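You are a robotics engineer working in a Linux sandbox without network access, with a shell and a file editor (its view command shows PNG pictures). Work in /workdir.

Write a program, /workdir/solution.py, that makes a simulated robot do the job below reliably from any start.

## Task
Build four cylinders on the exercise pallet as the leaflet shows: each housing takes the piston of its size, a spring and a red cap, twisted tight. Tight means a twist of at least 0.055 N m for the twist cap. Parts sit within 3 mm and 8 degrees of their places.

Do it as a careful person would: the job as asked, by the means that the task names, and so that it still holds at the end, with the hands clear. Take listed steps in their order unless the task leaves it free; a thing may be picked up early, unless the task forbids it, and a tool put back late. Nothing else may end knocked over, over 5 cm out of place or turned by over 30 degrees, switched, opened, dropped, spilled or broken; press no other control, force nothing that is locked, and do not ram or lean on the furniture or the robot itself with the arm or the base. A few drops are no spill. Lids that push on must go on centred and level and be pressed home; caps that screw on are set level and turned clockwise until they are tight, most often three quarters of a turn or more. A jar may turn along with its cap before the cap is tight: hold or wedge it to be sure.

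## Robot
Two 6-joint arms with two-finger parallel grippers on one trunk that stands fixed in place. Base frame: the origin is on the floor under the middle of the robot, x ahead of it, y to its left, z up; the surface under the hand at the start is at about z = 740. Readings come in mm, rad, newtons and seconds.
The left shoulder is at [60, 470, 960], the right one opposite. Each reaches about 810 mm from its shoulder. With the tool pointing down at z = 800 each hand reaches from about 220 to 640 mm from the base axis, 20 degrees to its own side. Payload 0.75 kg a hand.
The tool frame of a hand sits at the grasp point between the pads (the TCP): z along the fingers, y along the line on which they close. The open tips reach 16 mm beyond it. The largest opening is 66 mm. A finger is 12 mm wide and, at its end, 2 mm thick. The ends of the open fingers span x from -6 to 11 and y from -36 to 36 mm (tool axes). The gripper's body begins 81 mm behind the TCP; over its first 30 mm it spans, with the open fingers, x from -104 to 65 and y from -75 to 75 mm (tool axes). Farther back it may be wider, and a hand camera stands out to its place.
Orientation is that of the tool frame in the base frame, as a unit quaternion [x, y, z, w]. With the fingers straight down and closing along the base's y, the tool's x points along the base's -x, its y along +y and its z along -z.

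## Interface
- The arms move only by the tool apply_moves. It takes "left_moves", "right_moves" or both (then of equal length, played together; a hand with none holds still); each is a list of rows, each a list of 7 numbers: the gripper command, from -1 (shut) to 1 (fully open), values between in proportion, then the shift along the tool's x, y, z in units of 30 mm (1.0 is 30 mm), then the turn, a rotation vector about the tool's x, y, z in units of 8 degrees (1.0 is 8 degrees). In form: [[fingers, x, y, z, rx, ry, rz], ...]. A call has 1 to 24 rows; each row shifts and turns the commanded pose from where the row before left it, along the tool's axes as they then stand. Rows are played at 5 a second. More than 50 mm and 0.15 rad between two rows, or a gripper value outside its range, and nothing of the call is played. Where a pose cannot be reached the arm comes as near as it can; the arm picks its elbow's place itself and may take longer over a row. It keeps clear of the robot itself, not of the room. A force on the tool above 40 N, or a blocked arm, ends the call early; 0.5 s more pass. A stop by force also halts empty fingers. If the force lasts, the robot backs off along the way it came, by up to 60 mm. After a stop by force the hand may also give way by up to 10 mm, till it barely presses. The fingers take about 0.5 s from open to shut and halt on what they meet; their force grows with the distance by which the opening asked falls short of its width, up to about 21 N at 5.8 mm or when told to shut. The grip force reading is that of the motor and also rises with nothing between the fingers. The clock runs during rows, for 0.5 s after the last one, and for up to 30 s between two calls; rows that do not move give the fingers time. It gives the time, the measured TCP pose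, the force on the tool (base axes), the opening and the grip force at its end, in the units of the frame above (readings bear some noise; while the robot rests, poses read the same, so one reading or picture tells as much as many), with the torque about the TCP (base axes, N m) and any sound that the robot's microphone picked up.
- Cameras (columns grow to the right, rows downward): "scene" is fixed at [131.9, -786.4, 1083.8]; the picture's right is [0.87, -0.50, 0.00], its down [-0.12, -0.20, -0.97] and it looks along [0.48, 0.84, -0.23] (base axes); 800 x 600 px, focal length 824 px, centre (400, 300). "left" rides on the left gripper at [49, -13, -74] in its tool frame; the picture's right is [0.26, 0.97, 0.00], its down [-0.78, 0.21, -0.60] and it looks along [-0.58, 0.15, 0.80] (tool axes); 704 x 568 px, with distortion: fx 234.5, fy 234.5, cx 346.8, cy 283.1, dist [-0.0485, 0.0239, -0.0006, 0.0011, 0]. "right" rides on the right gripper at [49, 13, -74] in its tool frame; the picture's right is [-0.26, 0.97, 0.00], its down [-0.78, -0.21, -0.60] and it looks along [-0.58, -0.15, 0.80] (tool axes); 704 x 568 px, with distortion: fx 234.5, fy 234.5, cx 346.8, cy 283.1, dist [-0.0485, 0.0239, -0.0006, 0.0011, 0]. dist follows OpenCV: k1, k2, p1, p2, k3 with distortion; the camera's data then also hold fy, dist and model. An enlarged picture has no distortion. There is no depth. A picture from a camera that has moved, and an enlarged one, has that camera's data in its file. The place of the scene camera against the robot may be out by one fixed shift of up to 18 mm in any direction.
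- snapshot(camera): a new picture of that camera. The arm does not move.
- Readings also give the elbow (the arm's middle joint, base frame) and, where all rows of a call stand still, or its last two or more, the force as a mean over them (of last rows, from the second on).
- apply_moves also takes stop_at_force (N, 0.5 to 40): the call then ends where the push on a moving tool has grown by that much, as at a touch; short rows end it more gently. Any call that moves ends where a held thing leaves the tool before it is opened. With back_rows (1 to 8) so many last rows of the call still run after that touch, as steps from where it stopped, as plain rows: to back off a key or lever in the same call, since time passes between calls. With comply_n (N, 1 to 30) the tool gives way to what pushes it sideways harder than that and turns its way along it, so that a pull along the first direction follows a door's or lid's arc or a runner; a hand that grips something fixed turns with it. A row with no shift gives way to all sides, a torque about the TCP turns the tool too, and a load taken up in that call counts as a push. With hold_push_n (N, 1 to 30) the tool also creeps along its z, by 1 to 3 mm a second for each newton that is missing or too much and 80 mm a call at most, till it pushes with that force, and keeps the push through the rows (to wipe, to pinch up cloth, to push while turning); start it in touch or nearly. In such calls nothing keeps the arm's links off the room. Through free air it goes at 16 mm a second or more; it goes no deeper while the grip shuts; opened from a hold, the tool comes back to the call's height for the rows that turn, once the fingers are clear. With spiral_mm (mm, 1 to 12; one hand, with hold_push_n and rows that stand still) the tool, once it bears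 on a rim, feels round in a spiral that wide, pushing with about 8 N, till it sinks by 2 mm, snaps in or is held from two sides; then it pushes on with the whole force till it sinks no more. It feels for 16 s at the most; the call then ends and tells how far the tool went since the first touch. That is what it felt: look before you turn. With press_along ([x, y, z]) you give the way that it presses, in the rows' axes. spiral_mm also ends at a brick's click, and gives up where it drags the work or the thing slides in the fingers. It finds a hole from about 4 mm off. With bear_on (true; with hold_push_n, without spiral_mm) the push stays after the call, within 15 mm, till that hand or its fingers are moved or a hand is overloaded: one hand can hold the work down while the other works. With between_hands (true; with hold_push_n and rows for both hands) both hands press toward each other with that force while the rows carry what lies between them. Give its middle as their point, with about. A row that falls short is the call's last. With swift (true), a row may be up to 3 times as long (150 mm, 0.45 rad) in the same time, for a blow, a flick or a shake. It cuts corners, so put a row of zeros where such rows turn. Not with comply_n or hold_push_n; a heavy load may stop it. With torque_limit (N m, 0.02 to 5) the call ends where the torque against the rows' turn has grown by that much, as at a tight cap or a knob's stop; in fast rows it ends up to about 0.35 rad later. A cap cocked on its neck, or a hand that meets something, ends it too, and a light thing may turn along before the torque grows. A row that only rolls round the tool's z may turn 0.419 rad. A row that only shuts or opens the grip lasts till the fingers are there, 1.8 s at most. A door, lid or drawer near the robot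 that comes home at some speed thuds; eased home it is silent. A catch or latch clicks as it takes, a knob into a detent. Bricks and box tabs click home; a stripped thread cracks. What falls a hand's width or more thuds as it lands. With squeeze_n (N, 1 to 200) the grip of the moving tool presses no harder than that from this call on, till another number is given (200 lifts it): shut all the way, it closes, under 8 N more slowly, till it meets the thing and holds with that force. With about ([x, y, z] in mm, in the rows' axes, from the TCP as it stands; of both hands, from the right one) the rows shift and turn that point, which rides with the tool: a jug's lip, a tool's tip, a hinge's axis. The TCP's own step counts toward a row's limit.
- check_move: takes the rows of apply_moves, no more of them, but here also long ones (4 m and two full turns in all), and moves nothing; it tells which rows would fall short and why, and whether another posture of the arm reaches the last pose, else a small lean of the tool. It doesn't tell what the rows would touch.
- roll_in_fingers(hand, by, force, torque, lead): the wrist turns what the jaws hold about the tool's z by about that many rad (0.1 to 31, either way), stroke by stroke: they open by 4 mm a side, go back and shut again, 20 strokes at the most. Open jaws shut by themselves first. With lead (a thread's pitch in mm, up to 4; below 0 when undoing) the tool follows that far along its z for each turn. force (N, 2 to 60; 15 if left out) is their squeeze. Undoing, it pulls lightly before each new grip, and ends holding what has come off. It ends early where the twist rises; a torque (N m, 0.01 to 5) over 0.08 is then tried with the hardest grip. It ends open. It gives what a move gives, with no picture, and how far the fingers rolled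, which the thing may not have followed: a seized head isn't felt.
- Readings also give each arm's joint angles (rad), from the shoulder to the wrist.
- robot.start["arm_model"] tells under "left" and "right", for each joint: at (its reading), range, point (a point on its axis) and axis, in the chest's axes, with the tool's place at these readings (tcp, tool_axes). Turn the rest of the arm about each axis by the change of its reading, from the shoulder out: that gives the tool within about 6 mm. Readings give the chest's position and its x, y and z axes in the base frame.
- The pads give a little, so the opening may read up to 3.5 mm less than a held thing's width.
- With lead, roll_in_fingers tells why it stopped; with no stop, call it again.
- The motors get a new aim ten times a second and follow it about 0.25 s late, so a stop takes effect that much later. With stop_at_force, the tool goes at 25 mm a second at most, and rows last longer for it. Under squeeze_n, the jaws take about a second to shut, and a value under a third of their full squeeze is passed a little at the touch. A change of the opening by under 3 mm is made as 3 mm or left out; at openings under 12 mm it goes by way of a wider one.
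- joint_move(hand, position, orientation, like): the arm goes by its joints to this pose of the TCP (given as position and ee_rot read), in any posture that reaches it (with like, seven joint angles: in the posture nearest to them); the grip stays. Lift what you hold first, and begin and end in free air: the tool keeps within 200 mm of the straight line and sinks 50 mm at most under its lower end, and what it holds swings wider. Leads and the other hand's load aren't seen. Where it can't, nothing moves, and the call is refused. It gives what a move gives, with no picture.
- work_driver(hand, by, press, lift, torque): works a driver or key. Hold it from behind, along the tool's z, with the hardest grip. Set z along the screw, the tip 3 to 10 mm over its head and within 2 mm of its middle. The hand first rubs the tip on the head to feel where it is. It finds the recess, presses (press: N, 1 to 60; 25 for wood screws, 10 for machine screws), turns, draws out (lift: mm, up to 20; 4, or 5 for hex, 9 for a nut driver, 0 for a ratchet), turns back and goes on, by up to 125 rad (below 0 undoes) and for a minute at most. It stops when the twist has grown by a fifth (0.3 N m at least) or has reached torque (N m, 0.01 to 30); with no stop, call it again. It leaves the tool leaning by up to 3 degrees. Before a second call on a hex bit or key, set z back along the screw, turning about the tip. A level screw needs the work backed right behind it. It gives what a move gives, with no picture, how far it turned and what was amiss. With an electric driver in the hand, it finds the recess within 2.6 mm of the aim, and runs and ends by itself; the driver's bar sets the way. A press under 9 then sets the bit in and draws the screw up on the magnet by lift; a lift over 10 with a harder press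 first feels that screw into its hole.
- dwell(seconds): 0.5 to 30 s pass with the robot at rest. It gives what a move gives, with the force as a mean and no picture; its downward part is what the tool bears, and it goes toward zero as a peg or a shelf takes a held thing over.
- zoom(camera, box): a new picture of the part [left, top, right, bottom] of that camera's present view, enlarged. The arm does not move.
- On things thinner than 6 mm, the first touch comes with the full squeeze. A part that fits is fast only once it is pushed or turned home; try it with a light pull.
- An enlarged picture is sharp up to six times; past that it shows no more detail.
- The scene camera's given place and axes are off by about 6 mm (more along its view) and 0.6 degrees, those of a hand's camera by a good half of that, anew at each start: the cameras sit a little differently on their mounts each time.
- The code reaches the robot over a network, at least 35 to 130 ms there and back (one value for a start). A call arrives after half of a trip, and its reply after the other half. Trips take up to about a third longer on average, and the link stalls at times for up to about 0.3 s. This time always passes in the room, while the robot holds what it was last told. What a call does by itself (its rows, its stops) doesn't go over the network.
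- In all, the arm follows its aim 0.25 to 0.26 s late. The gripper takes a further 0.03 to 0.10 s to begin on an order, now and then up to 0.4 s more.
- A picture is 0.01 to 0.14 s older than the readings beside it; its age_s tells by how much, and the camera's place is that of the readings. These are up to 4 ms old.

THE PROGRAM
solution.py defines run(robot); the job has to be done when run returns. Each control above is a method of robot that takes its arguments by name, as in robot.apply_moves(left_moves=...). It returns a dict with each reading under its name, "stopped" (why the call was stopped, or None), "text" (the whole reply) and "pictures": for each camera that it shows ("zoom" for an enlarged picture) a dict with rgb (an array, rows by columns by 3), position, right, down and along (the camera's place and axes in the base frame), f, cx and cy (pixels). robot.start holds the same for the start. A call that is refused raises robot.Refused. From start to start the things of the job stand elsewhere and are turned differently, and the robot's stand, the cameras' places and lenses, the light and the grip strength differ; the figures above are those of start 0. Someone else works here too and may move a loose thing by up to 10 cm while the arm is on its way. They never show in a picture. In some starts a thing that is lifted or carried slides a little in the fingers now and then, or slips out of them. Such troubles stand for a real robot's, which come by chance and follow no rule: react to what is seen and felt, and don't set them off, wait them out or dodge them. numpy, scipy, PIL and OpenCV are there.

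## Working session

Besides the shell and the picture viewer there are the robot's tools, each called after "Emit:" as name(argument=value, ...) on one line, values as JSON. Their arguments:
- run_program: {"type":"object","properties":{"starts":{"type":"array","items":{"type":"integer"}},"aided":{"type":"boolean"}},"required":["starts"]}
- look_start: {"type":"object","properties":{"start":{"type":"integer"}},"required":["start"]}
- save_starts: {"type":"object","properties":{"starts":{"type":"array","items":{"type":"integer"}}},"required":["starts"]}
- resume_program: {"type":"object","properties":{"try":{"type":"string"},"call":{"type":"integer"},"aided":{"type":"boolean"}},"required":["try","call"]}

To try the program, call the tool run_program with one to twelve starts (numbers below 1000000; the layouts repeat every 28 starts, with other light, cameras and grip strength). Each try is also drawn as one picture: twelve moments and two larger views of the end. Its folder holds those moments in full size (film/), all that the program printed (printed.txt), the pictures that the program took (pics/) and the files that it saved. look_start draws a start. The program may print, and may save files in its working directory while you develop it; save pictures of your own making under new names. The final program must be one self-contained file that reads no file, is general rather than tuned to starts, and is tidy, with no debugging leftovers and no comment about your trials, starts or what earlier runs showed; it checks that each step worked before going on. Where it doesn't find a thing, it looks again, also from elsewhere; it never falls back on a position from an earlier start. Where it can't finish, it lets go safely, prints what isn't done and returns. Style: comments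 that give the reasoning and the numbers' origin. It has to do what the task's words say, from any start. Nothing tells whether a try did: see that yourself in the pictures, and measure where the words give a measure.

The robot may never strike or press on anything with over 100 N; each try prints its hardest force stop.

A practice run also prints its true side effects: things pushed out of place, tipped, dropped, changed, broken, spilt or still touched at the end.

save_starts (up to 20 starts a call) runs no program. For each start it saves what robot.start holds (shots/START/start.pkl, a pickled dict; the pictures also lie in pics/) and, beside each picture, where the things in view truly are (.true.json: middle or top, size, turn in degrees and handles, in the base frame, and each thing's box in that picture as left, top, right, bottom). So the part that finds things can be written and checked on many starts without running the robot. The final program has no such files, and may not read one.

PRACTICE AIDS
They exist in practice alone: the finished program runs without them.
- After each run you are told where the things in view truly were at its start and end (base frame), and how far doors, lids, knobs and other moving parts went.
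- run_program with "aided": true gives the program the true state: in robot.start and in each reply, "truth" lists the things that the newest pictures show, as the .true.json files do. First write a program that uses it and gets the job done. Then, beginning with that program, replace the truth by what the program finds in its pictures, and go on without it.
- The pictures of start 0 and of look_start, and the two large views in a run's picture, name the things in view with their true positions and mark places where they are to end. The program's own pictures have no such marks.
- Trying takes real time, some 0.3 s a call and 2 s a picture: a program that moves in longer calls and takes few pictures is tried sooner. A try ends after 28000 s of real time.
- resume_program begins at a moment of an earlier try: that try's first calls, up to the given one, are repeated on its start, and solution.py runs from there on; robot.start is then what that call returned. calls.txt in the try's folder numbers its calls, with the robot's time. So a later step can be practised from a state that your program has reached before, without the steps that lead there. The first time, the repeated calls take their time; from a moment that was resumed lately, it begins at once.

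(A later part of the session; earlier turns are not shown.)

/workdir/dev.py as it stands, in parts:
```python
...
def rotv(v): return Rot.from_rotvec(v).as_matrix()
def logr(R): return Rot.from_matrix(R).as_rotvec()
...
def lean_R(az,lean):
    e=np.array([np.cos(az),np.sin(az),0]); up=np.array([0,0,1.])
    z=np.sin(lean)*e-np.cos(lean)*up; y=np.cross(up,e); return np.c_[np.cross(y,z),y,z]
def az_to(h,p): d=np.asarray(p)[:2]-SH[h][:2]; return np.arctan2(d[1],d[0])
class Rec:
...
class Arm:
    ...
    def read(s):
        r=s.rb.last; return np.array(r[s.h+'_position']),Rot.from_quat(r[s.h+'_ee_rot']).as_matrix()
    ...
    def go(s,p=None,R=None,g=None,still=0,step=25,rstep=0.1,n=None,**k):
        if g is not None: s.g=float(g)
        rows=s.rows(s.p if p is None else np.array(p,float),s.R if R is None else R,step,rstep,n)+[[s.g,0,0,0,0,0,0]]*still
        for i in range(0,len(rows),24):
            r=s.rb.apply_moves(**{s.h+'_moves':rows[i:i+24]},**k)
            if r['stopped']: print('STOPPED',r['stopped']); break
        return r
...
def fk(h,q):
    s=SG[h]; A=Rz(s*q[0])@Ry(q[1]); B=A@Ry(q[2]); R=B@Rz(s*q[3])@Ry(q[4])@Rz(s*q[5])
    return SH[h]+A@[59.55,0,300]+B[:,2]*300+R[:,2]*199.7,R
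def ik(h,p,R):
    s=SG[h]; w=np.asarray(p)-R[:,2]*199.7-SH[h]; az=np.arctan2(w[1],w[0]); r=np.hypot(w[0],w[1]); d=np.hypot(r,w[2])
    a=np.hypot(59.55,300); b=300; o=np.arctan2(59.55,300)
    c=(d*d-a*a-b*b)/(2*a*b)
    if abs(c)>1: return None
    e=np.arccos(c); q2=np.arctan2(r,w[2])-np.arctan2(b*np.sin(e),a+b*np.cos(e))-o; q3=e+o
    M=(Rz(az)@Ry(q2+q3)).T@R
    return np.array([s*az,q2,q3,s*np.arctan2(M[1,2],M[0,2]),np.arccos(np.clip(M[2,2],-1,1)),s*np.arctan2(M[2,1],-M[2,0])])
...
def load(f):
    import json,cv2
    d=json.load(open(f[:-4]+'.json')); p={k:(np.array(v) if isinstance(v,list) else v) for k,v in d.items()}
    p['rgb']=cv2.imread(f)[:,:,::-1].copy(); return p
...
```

```bash
cd /workdir && sed -i 's/ik(.left.,pr,Rr)/np.array(q)[[0,1,3,4,5,6]]/g' t13.py && python3 t13.py 2>/dev/null| cut -c1-200 | head -24; cat > t14.py <<'EOF'
from dev import *
d=pickle.load(open('runs/012_start0/ctl.pkl','rb'))
np.set_printoptions(precision=1,suppress=True,linewidth=200)
k=0; e=[]
for i,(tag,p,R,pr,Rr,q,t,F,T) in enumerate(d):
    qc=ik('left',p,R); qr=np.array(q)[[0,1,3,4,5,6]]
    P,Q=fk('left',qr); e.append(np.r_[P-pr,logr(Q@Rr.T)*1e3])
    if tag=='start': q0=qc; k+=1
    if k==2 and tag in('j1',): print(tag,((qc-q0)*1e3)[1],(qr-q0)*1e3,(ik('left',pr,Rr)-qr)*1e3)
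np.set_printoptions(precision=2)
e=np.array(e); print(e.mean(0),e.std(0))
EOF
python3 t14.py
```

```text
none [ 1.1 11.5  6.5  6.2  4.9  5.1] [ -2.3 -35.1 -11.1 -12.  -15.8 -10. ] [ 1.3 12.3 16.8 10.   4.4  9. ]
pos [ 1.2 11.6  6.8  6.2  5.   5.1] [ -2.7 -34.7 -11.6 -12.  -15.6  -9.8] [ 1.9 12.4 17.8 10.1  4.4 10. ]
rv [ 1.5 11.7  8.4  7.6  7.3  6.6] [ -3.9 -34.7 -13.7 -15.5 -21.9 -15.3] [ 2.8 12.6 21.3 14.4  7.2 11.9]
q2 [ 2.2 12.  10.6 11.1 11.5 10.5] [ -3.7 -34.9 -16.1 -21.3 -28.8 -19.3] [ 4.2 12.3 25.8 20.5 13.7 23.9]
q3 [ 1.2 11.5  6.9  6.3  5.2  5.4] [ -2.9 -34.6 -11.9 -12.8 -16.4  -9.7] [ 1.8 12.1 18.6  9.6  4.4 10.4]
M [ 1.3 11.7  7.4  6.7  6.   6.1] [ -3.2 -33.8 -13.1 -14.1 -16.5 -10.5] [ 2.3 12.2 16.6 10.8  8.2 11. ]
xyz [ 1.5 11.6  7.9  8.3  7.2  8.4] [ -3.8 -33.4 -14.4 -10.5 -19.8 -20.5] [ 1.8 12.2 20.8 18.5  8.5  9.4]
XYZ [ 1.7 11.7  7.7  7.8  7.1  7.3] [ -4.  -35.2 -14.7 -15.6 -18.5 -13.9] [ 3.2 12.5 19.5 15.7  9.4 13.8]
ZYZ [ 1.3 11.5  8.2  7.2  7.9  6.2] [ -3.  -34.4 -13.7 -12.  -22.5 -14.3] [ 2.1 12.5 23.4 13.1  8.6  8.4]
zyx [ 1.7 11.7  7.7  7.8  7.1  7.3] [ -4.  -35.2 -14.7 -15.6 -18.5 -13.9] [ 3.2 12.5 19.5 15.7  9.4 13.8]
[ 0.8  0.7  1.1 -0.   1.1 -0. ]
[0.7 0.9 0.9 0.  0.6 0. ]
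rand cmd [ -1.4   1.7 -10.2  -5.1  -0.1 -14.9] cmd-q [ -1.7  -4.9   4.6  -0.1 -13.9  -0.9] [-2.2 -0.  -3.2] [ 2.2 14.1 -1.8] [-7.1, 6.8, -0.4]
wait cmd [ -1.4   1.7 -10.2  -5.1  -0.1 -14.9] cmd-q [ -1.7  -4.9   4.6  -0.1 -13.9  -0.9] [-2.1 -0.  -3.1] [ 2.2 14.1 -1.8] [-3.4, 3.0, 0.4]
rand cmd [  1.5  -2.1 -14.2 -24.    5.1  -3. ] cmd-q [  1.2  -8.7   4.6 -12.  -12.7  11. ] [-1.7  0.6 -6. ] [ 7.1 16.8 -0.9] [-6.6, 4.7, -1.1]
wait cmd [  1.5  -2.1 -14.2 -24.    5.1  -3. ] cmd-q [  1.2  -8.7   4.6 -12.  -12.7  11. ] [-1.6  0.6 -5.8] [ 7.1 16.8 -0.9] [-3.0, 2.6, -0.7]
rand cmd [ -2.7  -4.7  21.8  -0.5   0.9 -14.9] cmd-q [-2.9 -9.3  1.6  9.5 -6.  -7.9] [-2.   0.2 -6.9] [-4.1 13.5  1.3] [6.7, -5.7, -1.6]
wait cmd [ -2.7  -4.7  21.8  -0.5   0.9 -14.9] cmd-q [-2.9 -9.3  1.6  6.5 -6.  -4.9] [-2.2  0.1 -7. ] [-1.7 13.   2.4] [4.2, -4.1, -0.6]
rand cmd [ 8.2 18.3 12.8  0.5  9.2  3.7] cmd-q [ 1.  11.8 -8.4  5.5 -1.7 -6.3] [-0.1  1.   5.1] [-3.7 -4.6 -2.8] [-4.0, 4.6, 0.7]
wait cmd [ 8.2 18.3 12.8  0.5  9.2  3.7] cmd-q [-1.  11.8 -8.4  5.5 -1.7 -6.3] [-0.4  0.7  4.9] [-2.5 -2.6 -1.3] [-4.4, 4.7, 0.7]
rand cmd [  3.1  -3.  -17.7  10.3 -19.3  -2.4] cmd-q [ -4.2 -11.6   3.1   5.3 -19.2  -5.4] [-3.6  0.5 -8.8] [ 0.4 25.   0.8] [-0.6, 1.2, 0.2]
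wait cmd [  3.1  -3.  -17.7  10.3 -19.3  -2.4] cmd-q [ -3.2 -11.6   3.1   5.3 -16.2  -5.4] [-3.2  0.1 -8.1] [-0.9 23.  -0.7] [0.0, 0.4, -0.5]
rand cmd [ -1.  -20.9   7.4  -2.   -4.4   5.2] cmd-q [ -3.3 -25.4   3.2  -0.   -4.2   0.2] [ -3.2  -0.2 -16.2] [ 2.4 24.1  1.4] [11.4, -9.1, -2.4]
wait cmd [ -1.  -20.9   7.4  -2.   -4.4   5.2] cmd-q [ -3.3 -23.4   1.2  -0.   -4.2   0.2] [ -3.4   0.2 -16.2] [ 1.3 26.6  1.8] [10.4, -9.4, -2.5]
j1 2.999999999997005 [ 2.3  8.5 -4.8  2.   6.8 -2. ] [-0.6 -1.2  1.8  0.6 -2.7  0.9]
j1 5.999999999996231 [ 2.3  8.5 -6.8  2.   8.8 -2. ] [-0.5 -0.2 -0.6 -1.4  1.2  2.2]
j1 8.999999999997232 [ 2.3  8.5 -6.8  2.   6.8 -2. ] [-0.1 -2.4  4.5 -3.8 -3.9  3.3]
j1 11.99999999999668 [ 2.3  8.5 -6.8 -2.   4.8 -2. ] [-0.1 -0.3  1.5 -2.8 -0.3  5.1]
j1 14.999999999997238 [ 2.3  9.5 -0.8 -2.  -0.2 -2. ] [-0.6  2.2 -4.4 -0.   3.1  1. ]
j1 17.99999999999735 [ 2.3 20.5 -4.8 -2.   8.8 -2. ] [-0.7 -0.9  0.8  1.  -1.   0.5]
j1 20.999999999997023 [ 2.3 20.5 -4.8 -2.   8.8 -2. ] [-0.7 -0.9  0.8  1.  -1.   0.5]
j1 23.99999999999669 [ 2.3 22.5 -4.8  5.   6.8 -7. ] [-0.3  1.6 -1.9 -1.2  2.2  3. ]
j1 26.999999999996803 [ 2.3 23.5 -4.8  5.   6.8 -7. ] [-0.5  0.9 -0.9 -1.   0.8  2.8]
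j1 29.999999999996252 [ 0.3 27.5 -4.8 -5.   4.8  7. ] [ 0.9  0.9  0.4  0.1 -1.2  0.2]
j1 32.99999999999703 [ 0.3 27.5 -4.8 -9.   3.8  9. ] [ 1.2  1.   0.6 -0.4 -1.6  1.3]
j1 35.9999999999967 [  0.3  37.5  -7.8 -10.   11.8   9. ] [ 0.6  2.2 -2.8  1.7  1.7 -2.5]
j1 38.99999999999704 [  0.3  37.5  -7.8 -10.   11.8  10. ] [ 0.9  1.3 -0.5 -1.1 -1.1  1.3]
j1 41.9999999999976 [  0.3  37.5  -4.8 -12.    1.8  10. ] [ 1.2 -0.5  4.3  0.7 -4.2  0.2]
j1 44.999999999997485 [ 2.3 39.5 -0.8 -5.   3.8  9. ] [-0.4  1.  -3.2 -0.8  1.1  1.8]
j1 47.9999999999976 [ 0.3 41.5 -0.8 -3.   3.8  9. ] [ 0.8  2.  -2.4  2.3 -1.7 -2.2]
j1 50.99999999999838 [ 0.3 50.5 -2.8  2.  10.8 -7. ] [ 1.1 -0.5  1.8 -0.  -3.6  2.6]
j1 53.999999999997605 [ 0.3 50.5 -2.8  5.  10.8 -9. ] [ 0.2  0.2  0.7 -0.  -1.1  0. ]
j1 56.9999999999975 [ 0.3 51.5 -0.8  5.   3.8 -9. ] [ 0.5  0.8 -0.4 -0.7 -2.7  0.7]
j1 59.99999999999828 [ 0.3 55.5 -0.8 -0.   1.8 -0. ] [ 0.3 -0.2  0.6  0.4 -0.6  0.6]
j1 56.99999999999772 [ 0.3 58.5 -0.8 -5.   8.8  7. ] [ 0.3  0.2  1.  -2.  -3.   1.6]
j1 53.999999999997605 [ 0.3 60.5 -6.8 -5.  11.8  7. ] [ 0.7  0.2 -1.9 -2.2  0.9  2. ]
j1 50.99999999999838 [ 0.3 58.5 -9.8 -5.   8.8  7. ] [ 0.5  1.6  0.1 -2.2 -1.1  1.2]
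j1 47.999999999998266 [ 0.3 58.5 -9.8 -5.   8.8  7. ] [ 0.5  1.8  0.1 -2.2 -1.3  1.2]
j1 44.99999999999815 [ 0.3 60.5 -9.8 -5.  10.8  7. ] [ 0.4 -0.1 -0.6 -0.9 -0.9  0.2]
j1 41.99999999999848 [ 0.3 60.5 -9.8 -5.  10.8  7. ] [ 0.4 -0.1 -0.6 -0.9 -0.9  0.2]
j1 38.999999999997925 [ 0.3 58.5 -9.8 -5.  11.8  7. ] [ 0.5  1.   1.6 -1.  -3.2  0.4]
j1 35.99999999999825 [ 0.3 58.5 -9.8 -5.  10.8  7. ] [ 0.4  1.5 -0.7 -0.9 -0.4  0.2]
j1 32.999999999998806 [ 0.3 58.5 -9.8 -5.  11.8  7. ] [ 0.5  0.5  1.5 -1.  -2.6  0.4]
j1 29.999999999998916 [ 0.3 58.5 -9.8 -9.  11.8  7. ] [-0.1  0.3 -1.2  3.6  0.3 -0.6]
j1 26.999999999999027 [  0.3  58.5  -9.8 -10.    8.8  10. ] [ 1.1  1.5 -3.7 -1.9  1.8  1.5]
j1 23.999999999999133 [  0.3  58.5  -9.8 -10.   11.8  10. ] [ 1.2  0.2 -1.6 -2.  -2.1  1.7]
j1 20.999999999999464 [ 0.3 57.5 -9.8  5.  11.8 -7. ] [ 0.5  0.  -1.   1.3 -0.6  0.2]
j1 17.999999999998906 [  0.3  53.5 -11.8   5.   11.8  -7. ] [ 0.5  0.4  1.9  0.5 -0.2 -0. ]
j1 14.999999999999902 [  0.3  50.5  -9.8 -10.   10.8  10. ] [ 0.6 -0.1 -0.7 -2.5 -0.5  2.6]
j1 11.999999999998678 [  0.3  48.5 -11.8 -10.   10.8  10. ] [ 0.3  0.5  0.8 -0.  -1.7  0.1]
j1 9.000000000000119 [  0.3  46.5 -11.8  -7.   15.8   5. ] [ 1.   1.3 -2.2 -3.7  2.7  4.9]
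j1 5.999999999999561 [  0.3  43.5 -11.8   3.   13.8  -7. ] [ 0.9  0.3 -0.9 -0.3  0.5  1.3]
j1 2.9999999999994476 [  0.3  43.5 -14.8   3.   17.8  -7. ] [ 0.8 -1.9  2.3 -0.9 -3.8  0.8]
j1 0.0 [  0.3  34.5 -14.8  -0.   10.8   5. ] [ 1.2 -0.1  1.  -2.5 -2.4  3.8]
[ 0.04  0.19  0.08  0.62  0.47 -0.55] [0.33 0.3  0.42 1.11 1.23 1.26]
```

```bash
cd /workdir && cat > t15.py <<'EOF'
from dev import *
import itertools,warnings; warnings.simplefilter('ignore')
d=pickle.load(open('runs/012_start0/ctl.pkl','rb'))
d=[x for x in d if x[0]!='wait']
grp=np.cumsum([x[0]=='start' for x in d])
Rc=Rot.from_matrix([x[2] for x in d]); E=np.array([ik('left',x[1],x[2])-np.array(x[5])[[0,1,3,4,5,6]] for x in d])
J=np.array([[ (ik('left',x[1],rotv(a*1e-5)@x[2])-ik('left',x[1],x[2]))/1e-5 for a in np.eye(3)] for x in d])
def rnd(mode,r):
    if mode=='rv': return Rot.from_rotvec(np.round(r.as_rotvec(),2))
    if mode=='q2': return Rot.from_quat(np.round(r.as_quat(),2))
    if mode=='none': return r
    if mode=='deg': return Rot.from_euler('xyz',np.round(r.as_euler('xyz',True)),True)
    return Rot.from_euler(mode,np.round(r.as_euler(mode),2))
def cost(mode,D):
    r=Rot.from_rotvec(D)*Rc; w=(rnd(mode,r)*r.inv()).as_rotvec(); e=E+np.einsum('ni,nij->nj',w,J)
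    return np.sqrt(np.mean([e[grp==g][:,3:].var(0).mean() for g in (1,2,3)]))*1e3
print(cost('none',np.zeros(3)))
for mode in ('rv','q2','xyz','XYZ','ZYZ','deg'):
    o=sorted((cost(mode,np.array(D)*1e-3),D) for D in itertools.product(range(-14,15,2),repeat=3)); print(mode,[(round(a,2),b) for a,b in o[:3]],flush=True)
EOF
python3 t15.py
```

```text
3.614966999269355
rv [(np.float64(4.96), (14, 4, -14)), (np.float64(4.98), (-4, -6, -4)), (np.float64(5.0), (0, 10, 6))]
q2 [(np.float64(8.43), (-2, 14, -6)), (np.float64(8.58), (2, -8, -6)), (np.float64(8.6), (-2, 14, -8))]
xyz [(np.float64(5.02), (4, 8, -14)), (np.float64(5.02), (4, 8, -4)), (np.float64(5.02), (4, 8, 6))]
XYZ [(np.float64(5.39), (-6, 0, -6)), (np.float64(5.45), (-4, 0, 14)), (np.float64(5.45), (-4, -10, -4))]
ZYZ [(np.float64(4.85), (8, -12, -10)), (np.float64(4.87), (-2, 0, -2)), (np.float64(4.88), (-2, 0, -12))]
deg [(np.float64(7.15), (-2, -2, -12)), (np.float64(7.18), (0, 0, -12)), (np.float64(7.2), (0, -2, 6))]
```

```bash
cd /workdir && cat >> t15.py <<'EOF'
EOF
sed -i '/^print(cost/,$d' t15.py && cat >> t15.py <<'EOF'
cube=Rot.create_group('O'); Ds=Rot.from_rotvec(np.array(list(itertools.product(range(-9,10,3),repeat=3)))*1e-3)
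def rnd2(mode,r):
    if mode=='rv-':
        v=r.as_rotvec(); n=np.linalg.norm(v,axis=1)[:,None]; return Rot.from_rotvec(np.round(v/n*(n-2*np.pi),2))
    return rnd(mode,r)
out=[]
for mode in ('rv','rv-','xyz','q2'):
  for ci in range(24):
    b=[]
    for k in range(len(Ds)):
        r=Ds[k]*Rc*cube[ci]; w=(rnd2(mode,r)*r.inv()).as_rotvec(); e=E+np.einsum('ni,nij->nj',w,J)
        b.append(np.sqrt(np.mean([e[grp==g][:,3:].var(0).mean() for g in (1,2,3)]))*1e3)
    out.append((round(min(b),2),mode,np.round(cube[ci].as_rotvec(),2).tolist(),Ds[int(np.argmin(b))].as_rotvec()*1e3))
for o in sorted(out,key=lambda o:o[0])[:8]: print(o)
EOF
time python3 t15.py
```

```text
(np.float64(4.04), 'rv-', [2.22, 2.22, 0.0], array([6., 6., 9.]))
(np.float64(4.17), 'rv-', [0.0, 3.14, 0.0], array([9., 0., 6.]))
(np.float64(4.29), 'rv-', [-1.21, -1.21, -1.21], array([-6.,  3.,  9.]))
(np.float64(4.31), 'rv-', [-0.0, 2.22, -2.22], array([ 9., -9.,  3.]))
(np.float64(4.32), 'rv-', [1.21, -1.21, 1.21], array([ 3.,  0., -9.]))
(np.float64(4.39), 'rv-', [-1.21, 1.21, -1.21], array([ 3.,  9., -9.]))
(np.float64(4.4), 'rv-', [2.22, 0.0, 2.22], array([ 0., -6., -6.]))
(np.float64(4.41), 'rv-', [2.22, -2.22, -0.0], array([-6.,  0., -9.]))
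real	0m45.443s
user	0m45.573s
sys	0m0.055s
```

```bash
cd /workdir && cat > solution.py <<'EOF'
import sys,os; sys.path.insert(0,'/workdir')
from dev import *
def run(robot):
    rb=Rec(robot); L=Arm(rb,'left'); data=[]
    def rec(tag): data.append((tag,L.p.copy(),L.R.copy(),*L.read(),rb.last['left_joint angles'],rb.last['time_s'],rb.last['left_force'],rb.last['left_ft_torque']))
    P=np.array([576,1,860.]); R=lean_R(az_to('left',P),np.radians(40)); L.go(P+[0,0,60],R); L.go(P,R,still=3); rec('start')
    for i in range(8): L.go(L.p+[0,0,-.001],n=1); rec('tiny')
    for i in range(24): L.go(L.p+[0,0,-.3],n=1); rec('z')
    for i in range(20): L.go(L.p+[0,.3,0],n=1); rec('y')
    for k in range(3):
        for s in (1,-1):
            for i in range(20): L.go(R=rotv(np.eye(3)[k]*s*.002)@L.R,n=1); rec('r%d'%k)
    p0,R0=L.p.copy(),L.R.copy()
    for i in range(6):
        L.go(p0+[0,0,40],R0); L.go(p0,R0,n=4); rec('rep')
    for i in range(6):
        L.go(p0+[0,0,40],rotv([0,0,.1])@R0); L.go(p0,R0,n=4); rec('repr')
    pickle.dump(data,open('ctl.pkl','wb'))
EOF
cat > t14.py <<'EOF'
from dev import *
import glob
d=pickle.load(open(sorted(glob.glob('runs/*/ctl.pkl'))[-1],'rb'))
np.set_printoptions(precision=1,suppress=True,linewidth=200)
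for i,(tag,p,R,pr,Rr,q,t,F,T) in enumerate(d):
    qc=ik('left',p,R); qr=np.array(q)[[0,1,3,4,5,6]]
    if tag=='start': q0=qc; p0=p; R0=R
    f=lambda v:' '.join('%5.1f'%x for x in v); g=lambda v:' '.join('%3.0f'%x for x in v)
    print(tag.ljust(4),g((qc-q0)*1e3),'|',g((qr-q0)*1e3),'|',f(pr-p0),'|',g(logr(Rr@R0.T)*1e3))
EOF
```

```text
(no output)
```

Emit:
run_program(starts=[0])

```text
start 0: the program ran to its end; ended at 164 s after 198 calls; force stops 0; side effects: none; picture: runs/013_start0/film.png
truly, at the start (base frame, mm): narrow housing middle [678.0, 380.0, 757.0], turned -113.0 degrees; narrow piston middle [486.0, 362.0, 760.0], turned -126.0 degrees; piston spring middle [691.0, -351.0, 747.0], turned -92.0 degrees; wide housing middle [556.0, 338.0, 760.0], turned -47.0 degrees; wide piston middle [480.0, 419.0, 760.0], turned 178.0 degrees; piston spring middle [562.0, -361.0, 756.0], turned 169.0 degrees; wide housing middle [634.0, 450.0, 758.0], turned -96.0 degrees; wide piston middle [469.0, 323.0, 760.0], turned 77.0 degrees; piston spring middle [407.0, -256.0, 748.0], turned -173.0 degrees; wide housing middle [525.0, 189.0, 760.0], turned -11.0 degrees; wide piston middle [656.0, 317.0, 760.0], turned -78.0 degrees; piston spring middle [513.0, -225.0, 756.0], turned 100.0 degrees; twist cap middle [611.0, -140.0, 762.0], turned -89.0 degrees; twist cap middle [611.0, -210.0, 762.0], turned -64.0 degrees; twist cap middle [612.0, -279.0, 762.0], turned -39.0 degrees; twist cap middle [613.0, -349.0, 762.0], turned -14.0 degrees
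truly, at the end (base frame, mm): narrow housing middle [678.0, 380.0, 757.0], turned -113.0 degrees; narrow piston middle [486.0, 362.0, 760.0], turned -126.0 degrees; piston spring middle [691.0, -351.0, 747.0], turned -92.0 degrees; wide housing middle [556.0, 338.0, 760.0], turned -47.0 degrees; wide piston middle [480.0, 419.0, 760.0], turned 178.0 degrees; piston spring middle [562.0, -361.0, 756.0], turned 169.0 degrees; wide housing middle [634.0, 450.0, 758.0], turned -96.0 degrees; wide piston middle [469.0, 323.0, 760.0], turned 77.0 degrees; piston spring middle [407.0, -256.0, 748.0], turned -173.0 degrees; wide housing middle [525.0, 189.0, 760.0], turned -11.0 degrees; wide piston middle [656.0, 317.0, 760.0], turned -78.0 degrees; piston spring middle [513.0, -225.0, 756.0], turned 100.0 degrees; twist cap middle [611.0, -140.0, 762.0], turned -89.0 degrees; twist cap middle [611.0, -210.0, 762.0], turned -64.0 degrees; twist cap middle [612.0, -279.0, 762.0], turned -39.0 degrees; twist cap middle [613.0, -349.0, 762.0], turned -14.0 degrees
```

```bash
cd /workdir && python3 t14.py
```

```text
start   0   0   0   0   0   0 |   4   7 -28   0  19  -2 |   0.6  -3.5   4.8 |  -1  -3  -3
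tiny   0   0   0  -0  -0  -0 |   4   7 -26   0  18  -2 |   0.6  -3.4   4.4 |  -1  -3  -3
tiny   0   0   0  -0  -0  -0 |   2   7 -26   0  18  -2 |   0.2  -3.3   4.4 |  -1  -3  -3
tiny   0   0   0  -0  -0  -0 |   2   7 -26   0  18  -2 |   0.2  -3.2   4.1 |  -1  -2  -3
tiny   0   0   0  -0  -0  -0 |   2   7 -26   0  18  -2 |   0.3  -3.2   3.7 |  -1  -2  -3
tiny   0   0   0  -0  -0  -0 |   2   7 -26   0  18  -2 |   0.3  -3.1   3.5 |  -1  -2  -3
tiny   0   0   0  -0  -0  -0 |   2   7 -24   0  18  -2 |   0.3  -3.0   3.2 |  -1  -2  -3
tiny   0   0   0  -0  -0  -0 |   2   7 -24   0  18  -2 |   0.2  -3.0   2.9 |   0  -0  -5
tiny   0   0   0  -0  -0  -0 |   2   9 -24   0  18  -2 |   0.2  -2.9   2.7 |   0  -0  -5
z      0   0   0  -0  -1  -0 |   2   9 -24   0  18  -2 |   0.2  -2.8   2.4 |  -1  -0  -3
z      0   1   1  -0  -1  -0 |   2   9 -24   0  18  -2 |   0.2  -2.7   2.2 |  -1  -0  -3
z      0   1   1  -0  -2  -0 |   2   9 -24   0  18  -2 |   0.1  -2.6   2.0 |   1   1  -5
z      0   2   1  -0  -3  -0 |   2   9 -22   0  18  -2 |   0.1  -2.5   1.7 |   1   1  -5
z      0   2   1  -0  -3  -0 |   2   9 -12   0   9  -2 |  -0.8  -1.8  -1.9 |   4   5  -4
z      0   2   2  -0  -4  -0 |   2   9 -12   2   9  -3 |  -0.7  -1.7  -2.0 |   4   5  -4
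z      0   3   2  -0  -5  -0 |   2   9 -12   2   9  -3 |  -0.6  -1.6  -2.1 |   4   5  -4
z      0   3   2  -0  -5  -0 |   2   9  -7   2   5  -3 |  -1.1  -1.1  -3.6 |   4   5  -4
z      0   4   2  -0  -6  -0 |   2   9  -7   2   5  -3 |  -1.1  -1.0  -3.8 |   4   5  -4
z      0   4   3  -0  -7  -0 |   2   9  -7   2   5  -3 |  -1.2  -1.0  -3.9 |   4   5  -4
z      0   4   3  -0  -7  -0 |   2   9  -5   2   5  -3 |  -1.2  -0.9  -4.1 |   4   5  -4
z      0   5   3  -0  -8  -0 |   2   9  -5   2   4  -5 |  -1.1  -0.9  -4.1 |   4   5  -4
z      0   5   3  -0  -9  -0 |   2   9  -5   2   4  -5 |  -1.2  -0.8  -4.3 |   4   5  -4
z      0   6   4  -0  -9  -0 |   2   9  -5   2   2  -5 |  -1.1  -0.9  -4.3 |   4   5  -4
z      0   6   4  -0 -10  -0 |   2   9  -5   2   2  -5 |  -1.1  -0.9  -4.5 |   4   5  -4
z      0   6   4  -0 -11  -0 |   2   9  -5   2   2  -5 |  -1.1  -0.9  -4.6 |   4   5  -4
z      0   7   4  -0 -11  -0 |   2   9  -5   2   2  -5 |  -1.1  -0.8  -4.7 |   4   5  -4
z      0   7   5  -0 -12  -0 |   2  10  -5   2   2  -5 |  -0.9  -1.0  -5.0 |   4   5  -4
z      0   8   5  -0 -12  -0 |   2  10  -5   2   2  -5 |  -0.9  -1.0  -5.1 |   4   5  -4
z      0   8   5  -0 -13  -0 |   0  10  -3   2  -2  -5 |  -0.5  -1.3  -4.8 |   3   2  -4
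z      0   8   5  -0 -14  -0 |   0  10  -3   2  -3  -5 |  -0.5  -1.2  -5.0 |   3   2  -4
z      0   9   6  -0 -14  -0 |   0  10  -3   2  -3  -5 |  -0.5  -1.2  -5.2 |   3   2  -4
z      0   9   6  -0 -15  -0 |   0  10  -3   2  -3  -5 |  -0.5  -1.1  -5.4 |   3   2  -4
z      0  10   6  -0 -16  -0 |   0  10  -1   2  -5  -5 |  -0.5  -1.1  -5.7 |   1   1  -5
y     -0   9   8   0 -17  -1 |   0  10  -1   2  -5  -5 |  -0.6  -1.0  -5.9 |   1   1  -5
y     -1   8  10   1 -18  -1 |   0  10  -1   2  -5  -5 |  -0.6  -0.9  -6.2 |   3   2  -4
y     -1   7  12   1 -19  -2 |   0  10   2   2  -7  -5 |  -1.1  -0.3  -7.4 |   4   5  -4
y     -2   6  14   2 -20  -3 |   0  10   4   2  -9  -5 |  -1.2  -0.2  -7.7 |   4   5  -4
y     -2   5  16   2 -21  -3 |   0  10   4   2  -9  -5 |  -1.2  -0.1  -7.9 |   4   5  -4
y     -2   4  18   3 -21  -4 |  -1  10   4   5  -9  -9 |  -0.4   0.6  -8.0 |   5   2  -3
y     -3   3  20   3 -22  -5 |  -1  10   4   5  -9  -9 |  -0.3   0.7  -8.2 |   4   5  -4
y     -3   2  22   4 -23  -5 |  -1  10   4   5  -9  -9 |  -0.3   0.8  -8.3 |   4   5  -4
y     -4   1  24   4 -24  -6 |  -1  10   9   5 -10  -9 |  -1.0   1.3  -9.9 |   5   7  -4
y     -4  -0  26   4 -25  -7 |  -1  10   9   5 -12 -10 |  -1.0   1.3  -9.9 |   4   5  -4
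y     -4  -1  28   5 -26  -7 |  -1  10  11   5 -12 -10 |  -1.0   1.3 -10.1 |   7   6  -4
y     -5  -2  29   5 -27  -8 |  -1  10  20   5 -16 -10 |  -1.8   2.4 -13.1 |   8  10  -3
y     -5  -3  31   6 -28  -9 |  -1  10  21   5 -17 -10 |  -2.1   2.6 -13.8 |  10   9  -3
y     -5  -4  33   6 -29  -9 |  -1  10  21   5 -17 -10 |  -2.1   2.7 -13.9 |  10   9  -3
y     -6  -5  35   7 -30 -10 |  -5  10  23   9 -17 -14 |  -1.3   3.8 -13.9 |  10   9  -3
y     -6  -6  37   7 -31 -11 |  -5  10  23   9 -17 -14 |  -1.3   3.8 -14.0 |  10   9  -3
y     -7  -7  39   8 -32 -11 |  -5  10  23   9 -17 -14 |  -1.3   3.9 -14.0 |  10   9  -3
y     -7  -8  41   8 -33 -12 |  -5  10  23   9 -17 -14 |  -1.4   4.0 -14.1 |  10   9  -3
y     -7  -9  43   9 -34 -13 |  -5  10  28   9 -21 -14 |  -1.7   4.3 -15.3 |  11  11  -5
y     -8 -10  45   9 -34 -14 |  -5   9  35   9 -24 -16 |  -2.6   5.0 -17.6 |  12  13  -4
r0    -7  -9  43   7 -32 -12 |  -5   9  35   9 -24 -16 |  -2.6   5.1 -17.6 |  12  13  -4
r0    -7  -9  40   4 -29 -11 |  -5   9  35   9 -24 -16 |  -2.6   5.1 -17.6 |  12  13  -4
r0    -7  -8  38   2 -27  -9 |  -5   9  37   5 -24 -16 |  -2.4   5.4 -17.6 |  16  12  -3
r0    -6  -7  36  -1 -24  -8 |  -5   9  37   2 -24 -16 |  -2.4   5.9 -17.5 |  17   9  -5
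r0    -6  -6  34  -3 -21  -6 |  -5   9  35   2 -23 -16 |  -2.5   6.0 -17.5 |  18  10  -7
r0    -5  -6  32  -6 -19  -5 |  -5   9  35   2 -23 -16 |  -2.4   6.0 -17.3 |  18  10  -7
r0    -5  -5  30  -8 -16  -4 |  -5   9  30 -14  -7   2 |  -2.0   7.8 -17.2 |  28  15   3
r0    -5  -4  28 -11 -13  -2 |  -5   9  23 -16  -3   3 |  -0.9   7.6 -15.3 |  27  13   3
r0    -4  -3  26 -13 -11  -1 |  -5   9  23 -16  -3   3 |  -0.9   7.6 -15.1 |  28  12   1
r0    -4  -2  24 -16  -8   0 |  -5   9  23 -16  -3   3 |  -0.9   7.5 -15.1 |  28  12   1
r0    -3  -2  22 -18  -5   2 |  -5   9  23 -16  -3   3 |  -0.9   7.5 -15.0 |  28  12   1
r0    -3  -1  20 -20  -3   3 |  -5   9  23 -16  -3   3 |  -0.8   7.5 -14.9 |  28  12   1
r0    -3  -0  17 -23   0   4 |  -3   9  16 -24   9   9 |  -1.0   8.3 -14.0 |  35  12   6
r0    -2   1  15 -25   3   5 |  -3   9  16 -24   9   9 |  -1.0   8.2 -13.8 |  35  12   6
r0    -2   2  13 -27   6   7 |  -3   9  16 -24   9   9 |  -0.9   8.1 -13.7 |  35  12   6
r0    -1   2  11 -30   8   8 |  -3   9  16 -24  11   9 |  -1.0   8.1 -13.6 |  35  12   6
r0    -1   3   9 -32  11   9 |  -3   9  11 -24  19  -0 |  -0.9   8.0 -12.6 |  42  11  -1
r0    -1   4   7 -34  14  10 |  -3   9   9 -24  19  -0 |  -0.8   7.9 -12.4 |  42  11  -1
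r0    -0   5   4 -36  16  11 |  -3   9   9 -24  19  -0 |  -0.7   7.8 -12.3 |  42  11  -1
r0     0   6   2 -39  19  12 |  -3  10   2 -33  26   5 |  -0.3   8.3 -11.2 |  45  10   1
r0    -0   5   4 -36  16  11 |  -3  10   2 -33  28   5 |  -0.2   8.2 -11.0 |  45  10   1
r0    -1   4   7 -34  14  10 |  -3  10   2 -33  28   5 |  -0.2   8.1 -10.9 |  46   9  -2
r0    -1   3   9 -32  11   9 |  -3  10   4 -33  16   5 |   0.5   7.0 -10.0 |  39   3  -1
r0    -1   2  11 -30   8   8 |  -3  10   4 -33  16   5 |   0.4   7.1 -10.2 |  40   2  -0
r0    -2   2  13 -27   6   7 |  -3  10   4 -33  16   5 |   0.3   7.1 -10.3 |  40   2  -0
r0    -2   1  15 -25   3   5 |  -3  10   4 -33  16   5 |   0.3   7.1 -10.4 |  40   2  -0
r0    -3  -0  17 -23   0   4 |  -3  10  11 -19  11   3 |  -1.0   6.4 -12.1 |  32  10   0
r0    -3  -1  20 -20  -3   3 |  -3   9  11 -19   9   3 |  -1.1   6.5 -12.3 |  32  10   0
r0    -3  -2  22 -18  -5   2 |  -3   9  13 -19   9   3 |  -1.1   6.5 -12.4 |  32  10   0
r0    -4  -2  24 -16  -8   0 |  -3   9  21 -19  -2   2 |  -1.3   6.5 -14.5 |  29   9   0
r0    -4  -3  26 -13 -11  -1 |  -3   9  21 -19  -2   2 |  -1.3   6.5 -14.4 |  29   9   0
r0    -5  -4  28 -11 -13  -2 |  -3   9  21 -19  -2   2 |  -1.3   6.5 -14.4 |  29   9   0
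r0    -5  -5  30  -8 -16  -4 |  -3   9  21 -19  -2   2 |  -1.3   6.5 -14.4 |  29   9   0
r0    -5  -6  32  -6 -19  -5 |  -3   9  23  -7 -10  -3 |  -1.6   4.6 -13.9 |  18   9  -2
r0    -6  -6  34  -3 -21  -6 |  -3   9  27  -5 -12  -5 |  -2.3   5.3 -15.3 |  22  11  -3
r0    -6  -7  36  -1 -24  -8 |  -3   9  28  -5 -12  -5 |  -2.4   5.5 -15.7 |  22  12  -1
r0    -7  -8  38   2 -27  -9 |  -3   9  28  -5 -12  -5 |  -2.5   5.6 -15.7 |  22  12  -1
r0    -7  -9  40   4 -29 -11 |  -3   9  28  -5 -12  -5 |  -2.5   5.6 -15.7 |  22  12  -1
r0    -7  -9  43   7 -32 -12 |  -5   9  30   9 -17 -14 |  -2.8   4.8 -15.6 |  13  15  -5
r0    -8 -10  45   9 -34 -14 |  -5   7  30  10 -17 -14 |  -2.6   5.0 -15.7 |  13  17  -3
r1    -8  -9  42  11 -32 -15 |  -5   7  32  10 -17 -14 |  -2.6   5.1 -15.7 |  13  17  -3
r1    -9  -8  40  13 -29 -16 |  -5   7  32  10 -17 -14 |  -2.7   5.1 -15.7 |  13  17  -3
r1    -9  -8  38  16 -26 -17 |  -5   7  32  10 -17 -14 |  -2.7   5.2 -15.7 |  13  17  -3
r1    -9  -7  35  18 -23 -18 |  -5   7  32  10 -17 -14 |  -2.7   5.3 -15.7 |  13  17  -3
r1   -10  -6  33  20 -20 -20 |  -5   7  32  10 -19 -16 |  -2.4   5.3 -15.6 |  12  15  -3
r1   -10  -5  31  22 -17 -21 |  -5   7  34  10 -19 -16 |  -2.5   5.3 -15.6 |  12  15  -3
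r1   -10  -4  28  24 -14 -22 |  -5   7  32  16 -12 -19 |  -3.4   5.7 -16.3 |  15  21  -5
r1   -11  -3  26  26 -11 -23 |  -7   7  32  16 -12 -21 |  -2.9   6.0 -16.1 |  15  21  -5
r1   -11  -2  24  28  -8 -24 |  -7   7  27  23  -3 -19 |  -3.4   5.5 -15.1 |  13  29  -3
r1   -11  -2  21  30  -5 -25 |  -8   7  25  26  -2 -24 |  -3.1   5.9 -14.9 |  11  29  -5
r1   -12  -1  19  32  -2 -26 |  -8   7  25  26  -2 -24 |  -3.1   5.9 -14.8 |  11  29  -5
r1   -12   0  17  34   1 -27 |  -8   7  25  26  -2 -24 |  -3.0   5.9 -14.7 |  11  29  -5
r1   -13   1  14  36   4 -28 |  -8   7  18  31   9 -28 |  -3.2   5.4 -13.0 |  10  32  -4
r1   -13   2  12  38   7 -29 |  -8   7  16  31   9 -28 |  -3.1   5.4 -12.8 |  10  32  -4
r1   -13   3   9  40  10 -30 |  -8   7  16  31   9 -28 |  -3.0   5.3 -12.7 |  10  32  -4
r1   -14   4   7  42  13 -31 |  -8   7  16  31   9 -28 |  -2.9   5.4 -12.6 |  10  32  -4
r1   -14   5   4  44  16 -32 | -12   7  16  44  11 -35 |  -2.7   5.7 -12.7 |   5  36  -4
r1   -14   6   2  46  19 -33 | -12   7  16  44  11 -35 |  -2.7   5.7 -12.7 |   5  38  -4
r1   -15   7  -0  48  22 -34 | -12   7  16  44  11 -35 |  -2.7   5.7 -12.6 |   5  38  -4
r1   -15   8  -3  50  26 -35 | -12   7  14  44  11 -35 |  -2.7   5.6 -12.7 |   5  38  -4
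r1   -15   7  -0  48  22 -34 | -12   7  14  44  11 -35 |  -2.7   5.6 -12.6 |   5  38  -4
r1   -14   6   2  46  19 -33 | -12   7  14  44  12 -35 |  -2.7   5.6 -12.6 |   6  40  -4
r1   -14   5   4  44  16 -32 | -12   9  14  44  12 -35 |  -2.6   5.6 -12.6 |   5  38  -4
r1   -14   4   7  42  13 -31 | -12   9  14  44  12 -35 |  -2.6   5.6 -12.5 |   5  38  -4
r1   -13   3   9  40  10 -30 | -12   9  14  44  12 -35 |  -2.6   5.6 -12.4 |   5  38  -4
r1   -13   2  12  38   7 -29 | -12   9  13  44  12 -35 |  -2.5   5.6 -12.4 |   5  38  -4
r1   -13   1  14  36   4 -28 | -12   7  14  37   9 -35 |  -1.4   6.2 -11.8 |   8  30  -6
r1   -12   0  17  34   1 -27 | -12   9  14  37   9 -35 |  -1.4   6.2 -11.8 |   8  30  -6
r1   -12  -1  19  32  -2 -26 | -12   9  14  37   9 -35 |  -1.3   6.2 -11.8 |   8  30  -6
r1   -11  -2  21  30  -5 -25 | -12   9  13  37   7 -35 |  -1.3   6.2 -11.8 |   8  30  -6
r1   -11  -2  24  28  -8 -24 | -12   9  13  37   7 -35 |  -1.3   6.1 -11.8 |   9  30  -4
r1   -11  -3  26  26 -11 -23 | -10   7  20  16  -3 -12 |  -0.6   7.0 -12.9 |  10  24   4
r1   -10  -4  28  24 -14 -22 | -10   7  20  16  -3 -12 |  -0.6   7.0 -13.0 |  10  24   4
r1   -10  -5  31  22 -17 -21 | -10   7  20  16  -3 -12 |  -0.6   7.0 -13.0 |  10  24   4
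r1   -10  -6  33  20 -20 -20 | -10   7  21  16  -3 -12 |  -0.7   7.0 -13.1 |  10  24   4
r1    -9  -7  35  18 -23 -18 | -10   7  27  16 -12 -12 |  -0.8   7.0 -14.2 |   9  20   5
r1    -9  -8  38  16 -26 -17 | -10   7  27  16 -12 -12 |  -0.8   7.1 -14.3 |   9  20   5
r1    -9  -8  40  13 -29 -16 |  -8   7  30   5 -17  -9 |  -0.7   6.8 -14.9 |  12  14   2
r1    -8  -9  42  11 -32 -15 |  -8   7  34  12 -23 -19 |  -1.2   6.4 -15.8 |  12  14  -3
r1    -8 -10  45   9 -34 -14 |  -8   7  35  12 -23 -19 |  -1.3   6.4 -15.8 |  12  14  -3
r2    -7 -10  45   6 -35  -9 |  -8   7  35  12 -23 -19 |  -1.3   6.5 -15.8 |  12  14  -3
r2    -7 -10  45   3 -35  -5 |  -8   7  35   5 -23  -5 |  -0.8   7.2 -15.5 |   9  15   5
r2    -6 -10  45   1 -35  -1 |  -8   7  35   5 -23  -5 |  -0.8   7.2 -15.5 |  11  14   6
r2    -6 -10  45  -2 -35   3 |  -8   5  35   5 -23  -5 |  -0.8   7.2 -15.5 |  11  14   6
r2    -6 -10  45  -5 -35   8 |  -8   5  35   5 -23  -5 |  -0.8   7.2 -15.4 |  11  14   6
r2    -5 -10  45  -8 -35  12 |  -8   5  35   5 -23  -5 |  -0.8   7.2 -15.4 |  11  14   6
r2    -5 -10  45 -11 -34  16 |  -7   5  35  -5 -23  12 |  -0.5   7.6 -15.4 |   9  15  17
r2    -4 -10  45 -14 -34  20 |  -7   5  35  -5 -23  12 |  -0.5   7.5 -15.3 |   9  15  17
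r2    -4 -10  44 -16 -34  25 |  -7   5  35  -5 -23  12 |  -0.5   7.5 -15.3 |  10  14  15
r2    -3 -10  44 -19 -34  29 |  -7   5  37  -5 -23  12 |  -0.6   7.5 -15.3 |  10  14  15
r2    -3 -10  44 -22 -34  33 |  -3   5  37 -30 -23  38 |  -0.5   7.5 -15.1 |  12  10  25
r2    -2 -10  44 -25 -34  37 |  -3   5  35 -30 -23  38 |  -0.4   7.5 -15.1 |  13  10  26
r2    -2 -10  44 -28 -34  42 |  -3   5  41 -30 -30  40 |  -0.6   7.5 -16.6 |  11   9  25
r2    -1 -10  44 -31 -34  46 |  -3   5  42 -30 -30  40 |  -0.7   7.5 -16.7 |  11   9  25
r2    -1 -10  44 -33 -34  50 |  -3   5  42 -30 -30  40 |  -0.7   7.5 -16.7 |  11   9  25
r2    -1 -10  44 -36 -34  54 |  -1   3  46 -42 -31  58 |  -0.7   8.4 -17.2 |  12  10  35
r2    -0 -10  44 -39 -34  58 |  -1   3  46 -42 -31  58 |  -0.7   8.3 -17.2 |  12  10  35
r2     0 -10  44 -42 -33  63 |  -1   3  46 -42 -31  58 |  -0.8   8.3 -17.2 |  12  10  35
r2     1 -10  44 -45 -33  67 |  -1   3  46 -42 -31  58 |  -0.8   8.3 -17.1 |  12  10  35
r2     1 -10  44 -48 -33  71 |  -1   3  46 -52 -31  77 |  -0.2   8.9 -17.0 |  11  11  45
r2     1 -10  44 -45 -33  67 |  -1   3  46 -45 -31  65 |  -0.8   8.2 -17.0 |  12  10  37
r2     0 -10  44 -42 -33  63 |   0   3  46 -45 -31  65 |  -0.9   8.1 -16.9 |  11  10  38
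r2    -0 -10  44 -39 -34  58 |   0   3  46 -45 -31  65 |  -0.9   8.1 -16.9 |  11  10  38
r2    -1 -10  44 -36 -34  54 |   0   3  46 -45 -33  65 |  -0.9   8.1 -16.8 |  11  10  38
r2    -1 -10  44 -33 -34  50 |   0   3  46 -37 -33  52 |  -1.6   7.3 -16.9 |  12  11  30
r2    -1 -10  44 -31 -34  46 |   0   3  46 -37 -33  52 |  -1.6   7.3 -16.8 |  12  11  30
r2    -2 -10  44 -28 -34  42 |   0   3  46 -37 -33  52 |  -1.6   7.3 -16.8 |  10  10  29
r2    -2 -10  44 -25 -34  37 |   0   3  46 -24 -33  37 |  -2.6   6.3 -16.8 |  12  12  20
r2    -3 -10  44 -22 -34  33 |   0   3  48 -24 -33  37 |  -2.6   6.3 -16.8 |  12  12  20
r2    -3 -10  44 -19 -34  29 |   0   2  48 -24 -33  37 |  -2.6   6.3 -16.8 |  12  12  20
r2    -4 -10  44 -16 -34  25 |  -1   2  48 -24 -33  37 |  -2.6   6.3 -16.7 |  11  13  22
r2    -4 -10  45 -14 -34  20 |  -1   2  48 -14 -33  19 |  -3.3   5.5 -16.8 |  12  11  12
r2    -5 -10  45 -11 -34  16 |  -1   2  48 -14 -33  19 |  -3.4   5.5 -16.7 |  10  11  11
r2    -5 -10  45  -8 -35  12 |  -1   2  48 -12 -33  16 |  -3.0   5.9 -16.7 |  10  11  11
r2    -6 -10  45  -5 -35   8 |  -1   2  48 -12 -33  16 |  -2.9   6.0 -16.6 |  10  11  11
r2    -6 -10  45  -2 -35   3 |  -1   2  48 -12 -33  16 |  -2.8   6.0 -16.5 |  10  10  11
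r2    -6 -10  45   1 -35  -1 |  -7   2  48   5 -33  -9 |  -2.1   6.7 -16.5 |   9  11   1
r2    -7 -10  45   3 -35  -5 |  -7   2  48   5 -33  -9 |  -2.2   6.8 -16.5 |   9  11   1
r2    -7 -10  45   6 -35  -9 |  -7   2  48   5 -33  -9 |  -2.1   6.7 -16.5 |   9  11   1
r2    -8 -10  45   9 -34 -14 |  -7   2  48   5 -33  -9 |  -2.0   6.7 -16.3 |   9  11   1
rep   -8 -10  45   9 -34 -14 |  -7 -16  35   3 -23  -9 |   0.0   4.8  -1.5 |  -1  -4   2
rep   -8 -10  45   9 -34 -14 |  -7 -14  37   3 -24  -9 |   0.2   5.0  -2.2 |   1  -3   2
rep   -8 -10  45   9 -34 -14 |  -7 -11  32   3 -21  -9 |   0.5   4.7  -2.9 |   1  -3   2
rep   -8 -10  45   9 -34 -14 |  -7  -7  25   3 -16  -9 |   1.0   4.4  -3.4 |   2  -2   1
rep   -8 -10  45   9 -34 -14 |  -7  -9  28   3 -19  -9 |   0.8   4.3  -2.4 |   2  -3   0
rep   -8 -10  45   9 -34 -14 |  -7  -7  25   3 -17  -9 |   1.0   4.2  -2.6 |   1  -3   2
repr  -8 -10  45   9 -34 -14 |  -5  -9  32   2 -28  -9 |   0.7   3.7  -3.5 |   0  -7   0
repr  -8 -10  45   9 -34 -14 |  -5   3   7   5 -10 -10 |   1.6   2.3  -3.4 |   1  -3  -2
repr  -8 -10  45   9 -34 -14 |  -5  -4  20   2 -17  -7 |   1.6   3.4  -3.1 |  -1  -4   0
repr  -8 -10  45   9 -34 -14 |  -5  -0  16  -5 -19  -5 |   2.2   3.0  -3.2 |   2 -10  -1
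repr  -8 -10  45   9 -34 -14 |  -3  -0   7  -5  -7  -2 |   1.2   2.7  -2.6 |   3  -4   1
repr  -8 -10  45   9 -34 -14 |  -5   3   4   0 -10  -9 |   2.1   1.9  -3.4 |   2  -5  -1
```

```bash
cd /workdir && cat > t16.py <<'EOF'
from dev import *
import itertools,warnings; warnings.simplefilter('ignore')
d=pickle.load(open('runs/012_start0/ctl.pkl','rb')); d2=pickle.load(open('runs/013_start0/ctl.pkl','rb'))
d=d+d2
prev=[d[0]]+d[:-1]
keep=[i for i,x in enumerate(d) if x[0] not in('wait','rep','repr')]
prev=[prev[i] for i in keep]; d=[d[i] for i in keep]
grp=np.cumsum([x[0]=='start' for x in d])
Rc=Rot.from_matrix([x[2] for x in d]); E=np.array([ik('left',x[1],x[2])-np.array(x[5])[[0,1,3,4,5,6]] for x in d])
M={'now':Rot.from_matrix([x[4] for x in d]),'prev':Rot.from_matrix([x[4] for x in prev])}
J=np.array([[ (ik('left',x[1],rotv(a*1e-5)@x[2])-ik('left',x[1],x[2]))/1e-5 for a in np.eye(3)] for x in d])
def cost(w):
    e=E+np.einsum('ni,nij->nj',w,J); return np.sqrt(np.mean([e[grp==g][:,3:].var(0).mean() for g in (1,2,3,4)]))*1e3
print(cost(np.zeros((len(d),3))))
for m in M:
  for fr in ('base','tool'):
   for st in (.01,np.radians(.8),np.radians(.5)):
    o=[]
    for D in itertools.product(range(-12,13,2),repeat=3):
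        r=Rot.from_rotvec(np.array(D)*1e-3)*Rc
        a=Rot.from_rotvec(np.round((r*M[m].inv()).as_rotvec()/st)*st)*M[m] if fr=='base' else M[m]*Rot.from_rotvec(np.round((M[m].inv()*r).as_rotvec()/st)*st)
        o.append((round(cost((a*r.inv()).as_rotvec()),2),D))
    print(m,fr,round(st,4),sorted(o)[:3],flush=True)
EOF
python3 t16.py
```

```text
4.252266290774382
now base 0.01 [(np.float64(5.9), (12, 2, 10)), (np.float64(5.91), (6, -8, 10)), (np.float64(5.92), (6, -8, -10))]
now base 0.014 [(np.float64(6.49), (12, 8, 0)), (np.float64(6.5), (-2, 8, 0)), (np.float64(6.5), (12, -6, 0))]
now base 0.0087 [(np.float64(5.65), (12, 2, 8)), (np.float64(5.66), (-4, 2, -6)), (np.float64(5.67), (-4, 2, 8))]
now tool 0.01 [(np.float64(5.22), (-10, -10, 0)), (np.float64(5.22), (-8, 2, -8)), (np.float64(5.26), (4, 4, 0))]
now tool 0.014 [(np.float64(5.44), (-8, -10, 0)), (np.float64(5.46), (-8, -12, 0)), (np.float64(5.52), (-10, -10, 2))]
now tool 0.0087 [(np.float64(5.1), (10, -2, 2)), (np.float64(5.16), (-8, 2, -6)), (np.float64(5.17), (-6, 4, -6))]
prev base 0.01 [(np.float64(5.92), (4, -8, -10)), (np.float64(5.92), (4, -8, 0)), (np.float64(5.94), (4, -10, -10))]
prev base 0.014 [(np.float64(6.93), (-2, -6, 0)), (np.float64(6.93), (12, 8, 0)), (np.float64(6.94), (12, -6, 0))]
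prev base 0.0087 [(np.float64(5.72), (-4, -6, 10)), (np.float64(5.74), (-4, 2, 8)), (np.float64(5.75), (-4, 2, 10))]
prev tool 0.01 [(np.float64(5.52), (-8, 2, -8)), (np.float64(5.53), (-10, -10, 0)), (np.float64(5.53), (12, -4, 2))]
prev tool 0.014 [(np.float64(6.02), (-6, 8, -10)), (np.float64(6.1), (-8, -10, 0)), (np.float64(6.13), (-6, -10, -2))]
prev tool 0.0087 [(np.float64(5.26), (10, -2, 2)), (np.float64(5.28), (-8, -8, 0)), (np.float64(5.35), (12, 10, 10))]
```

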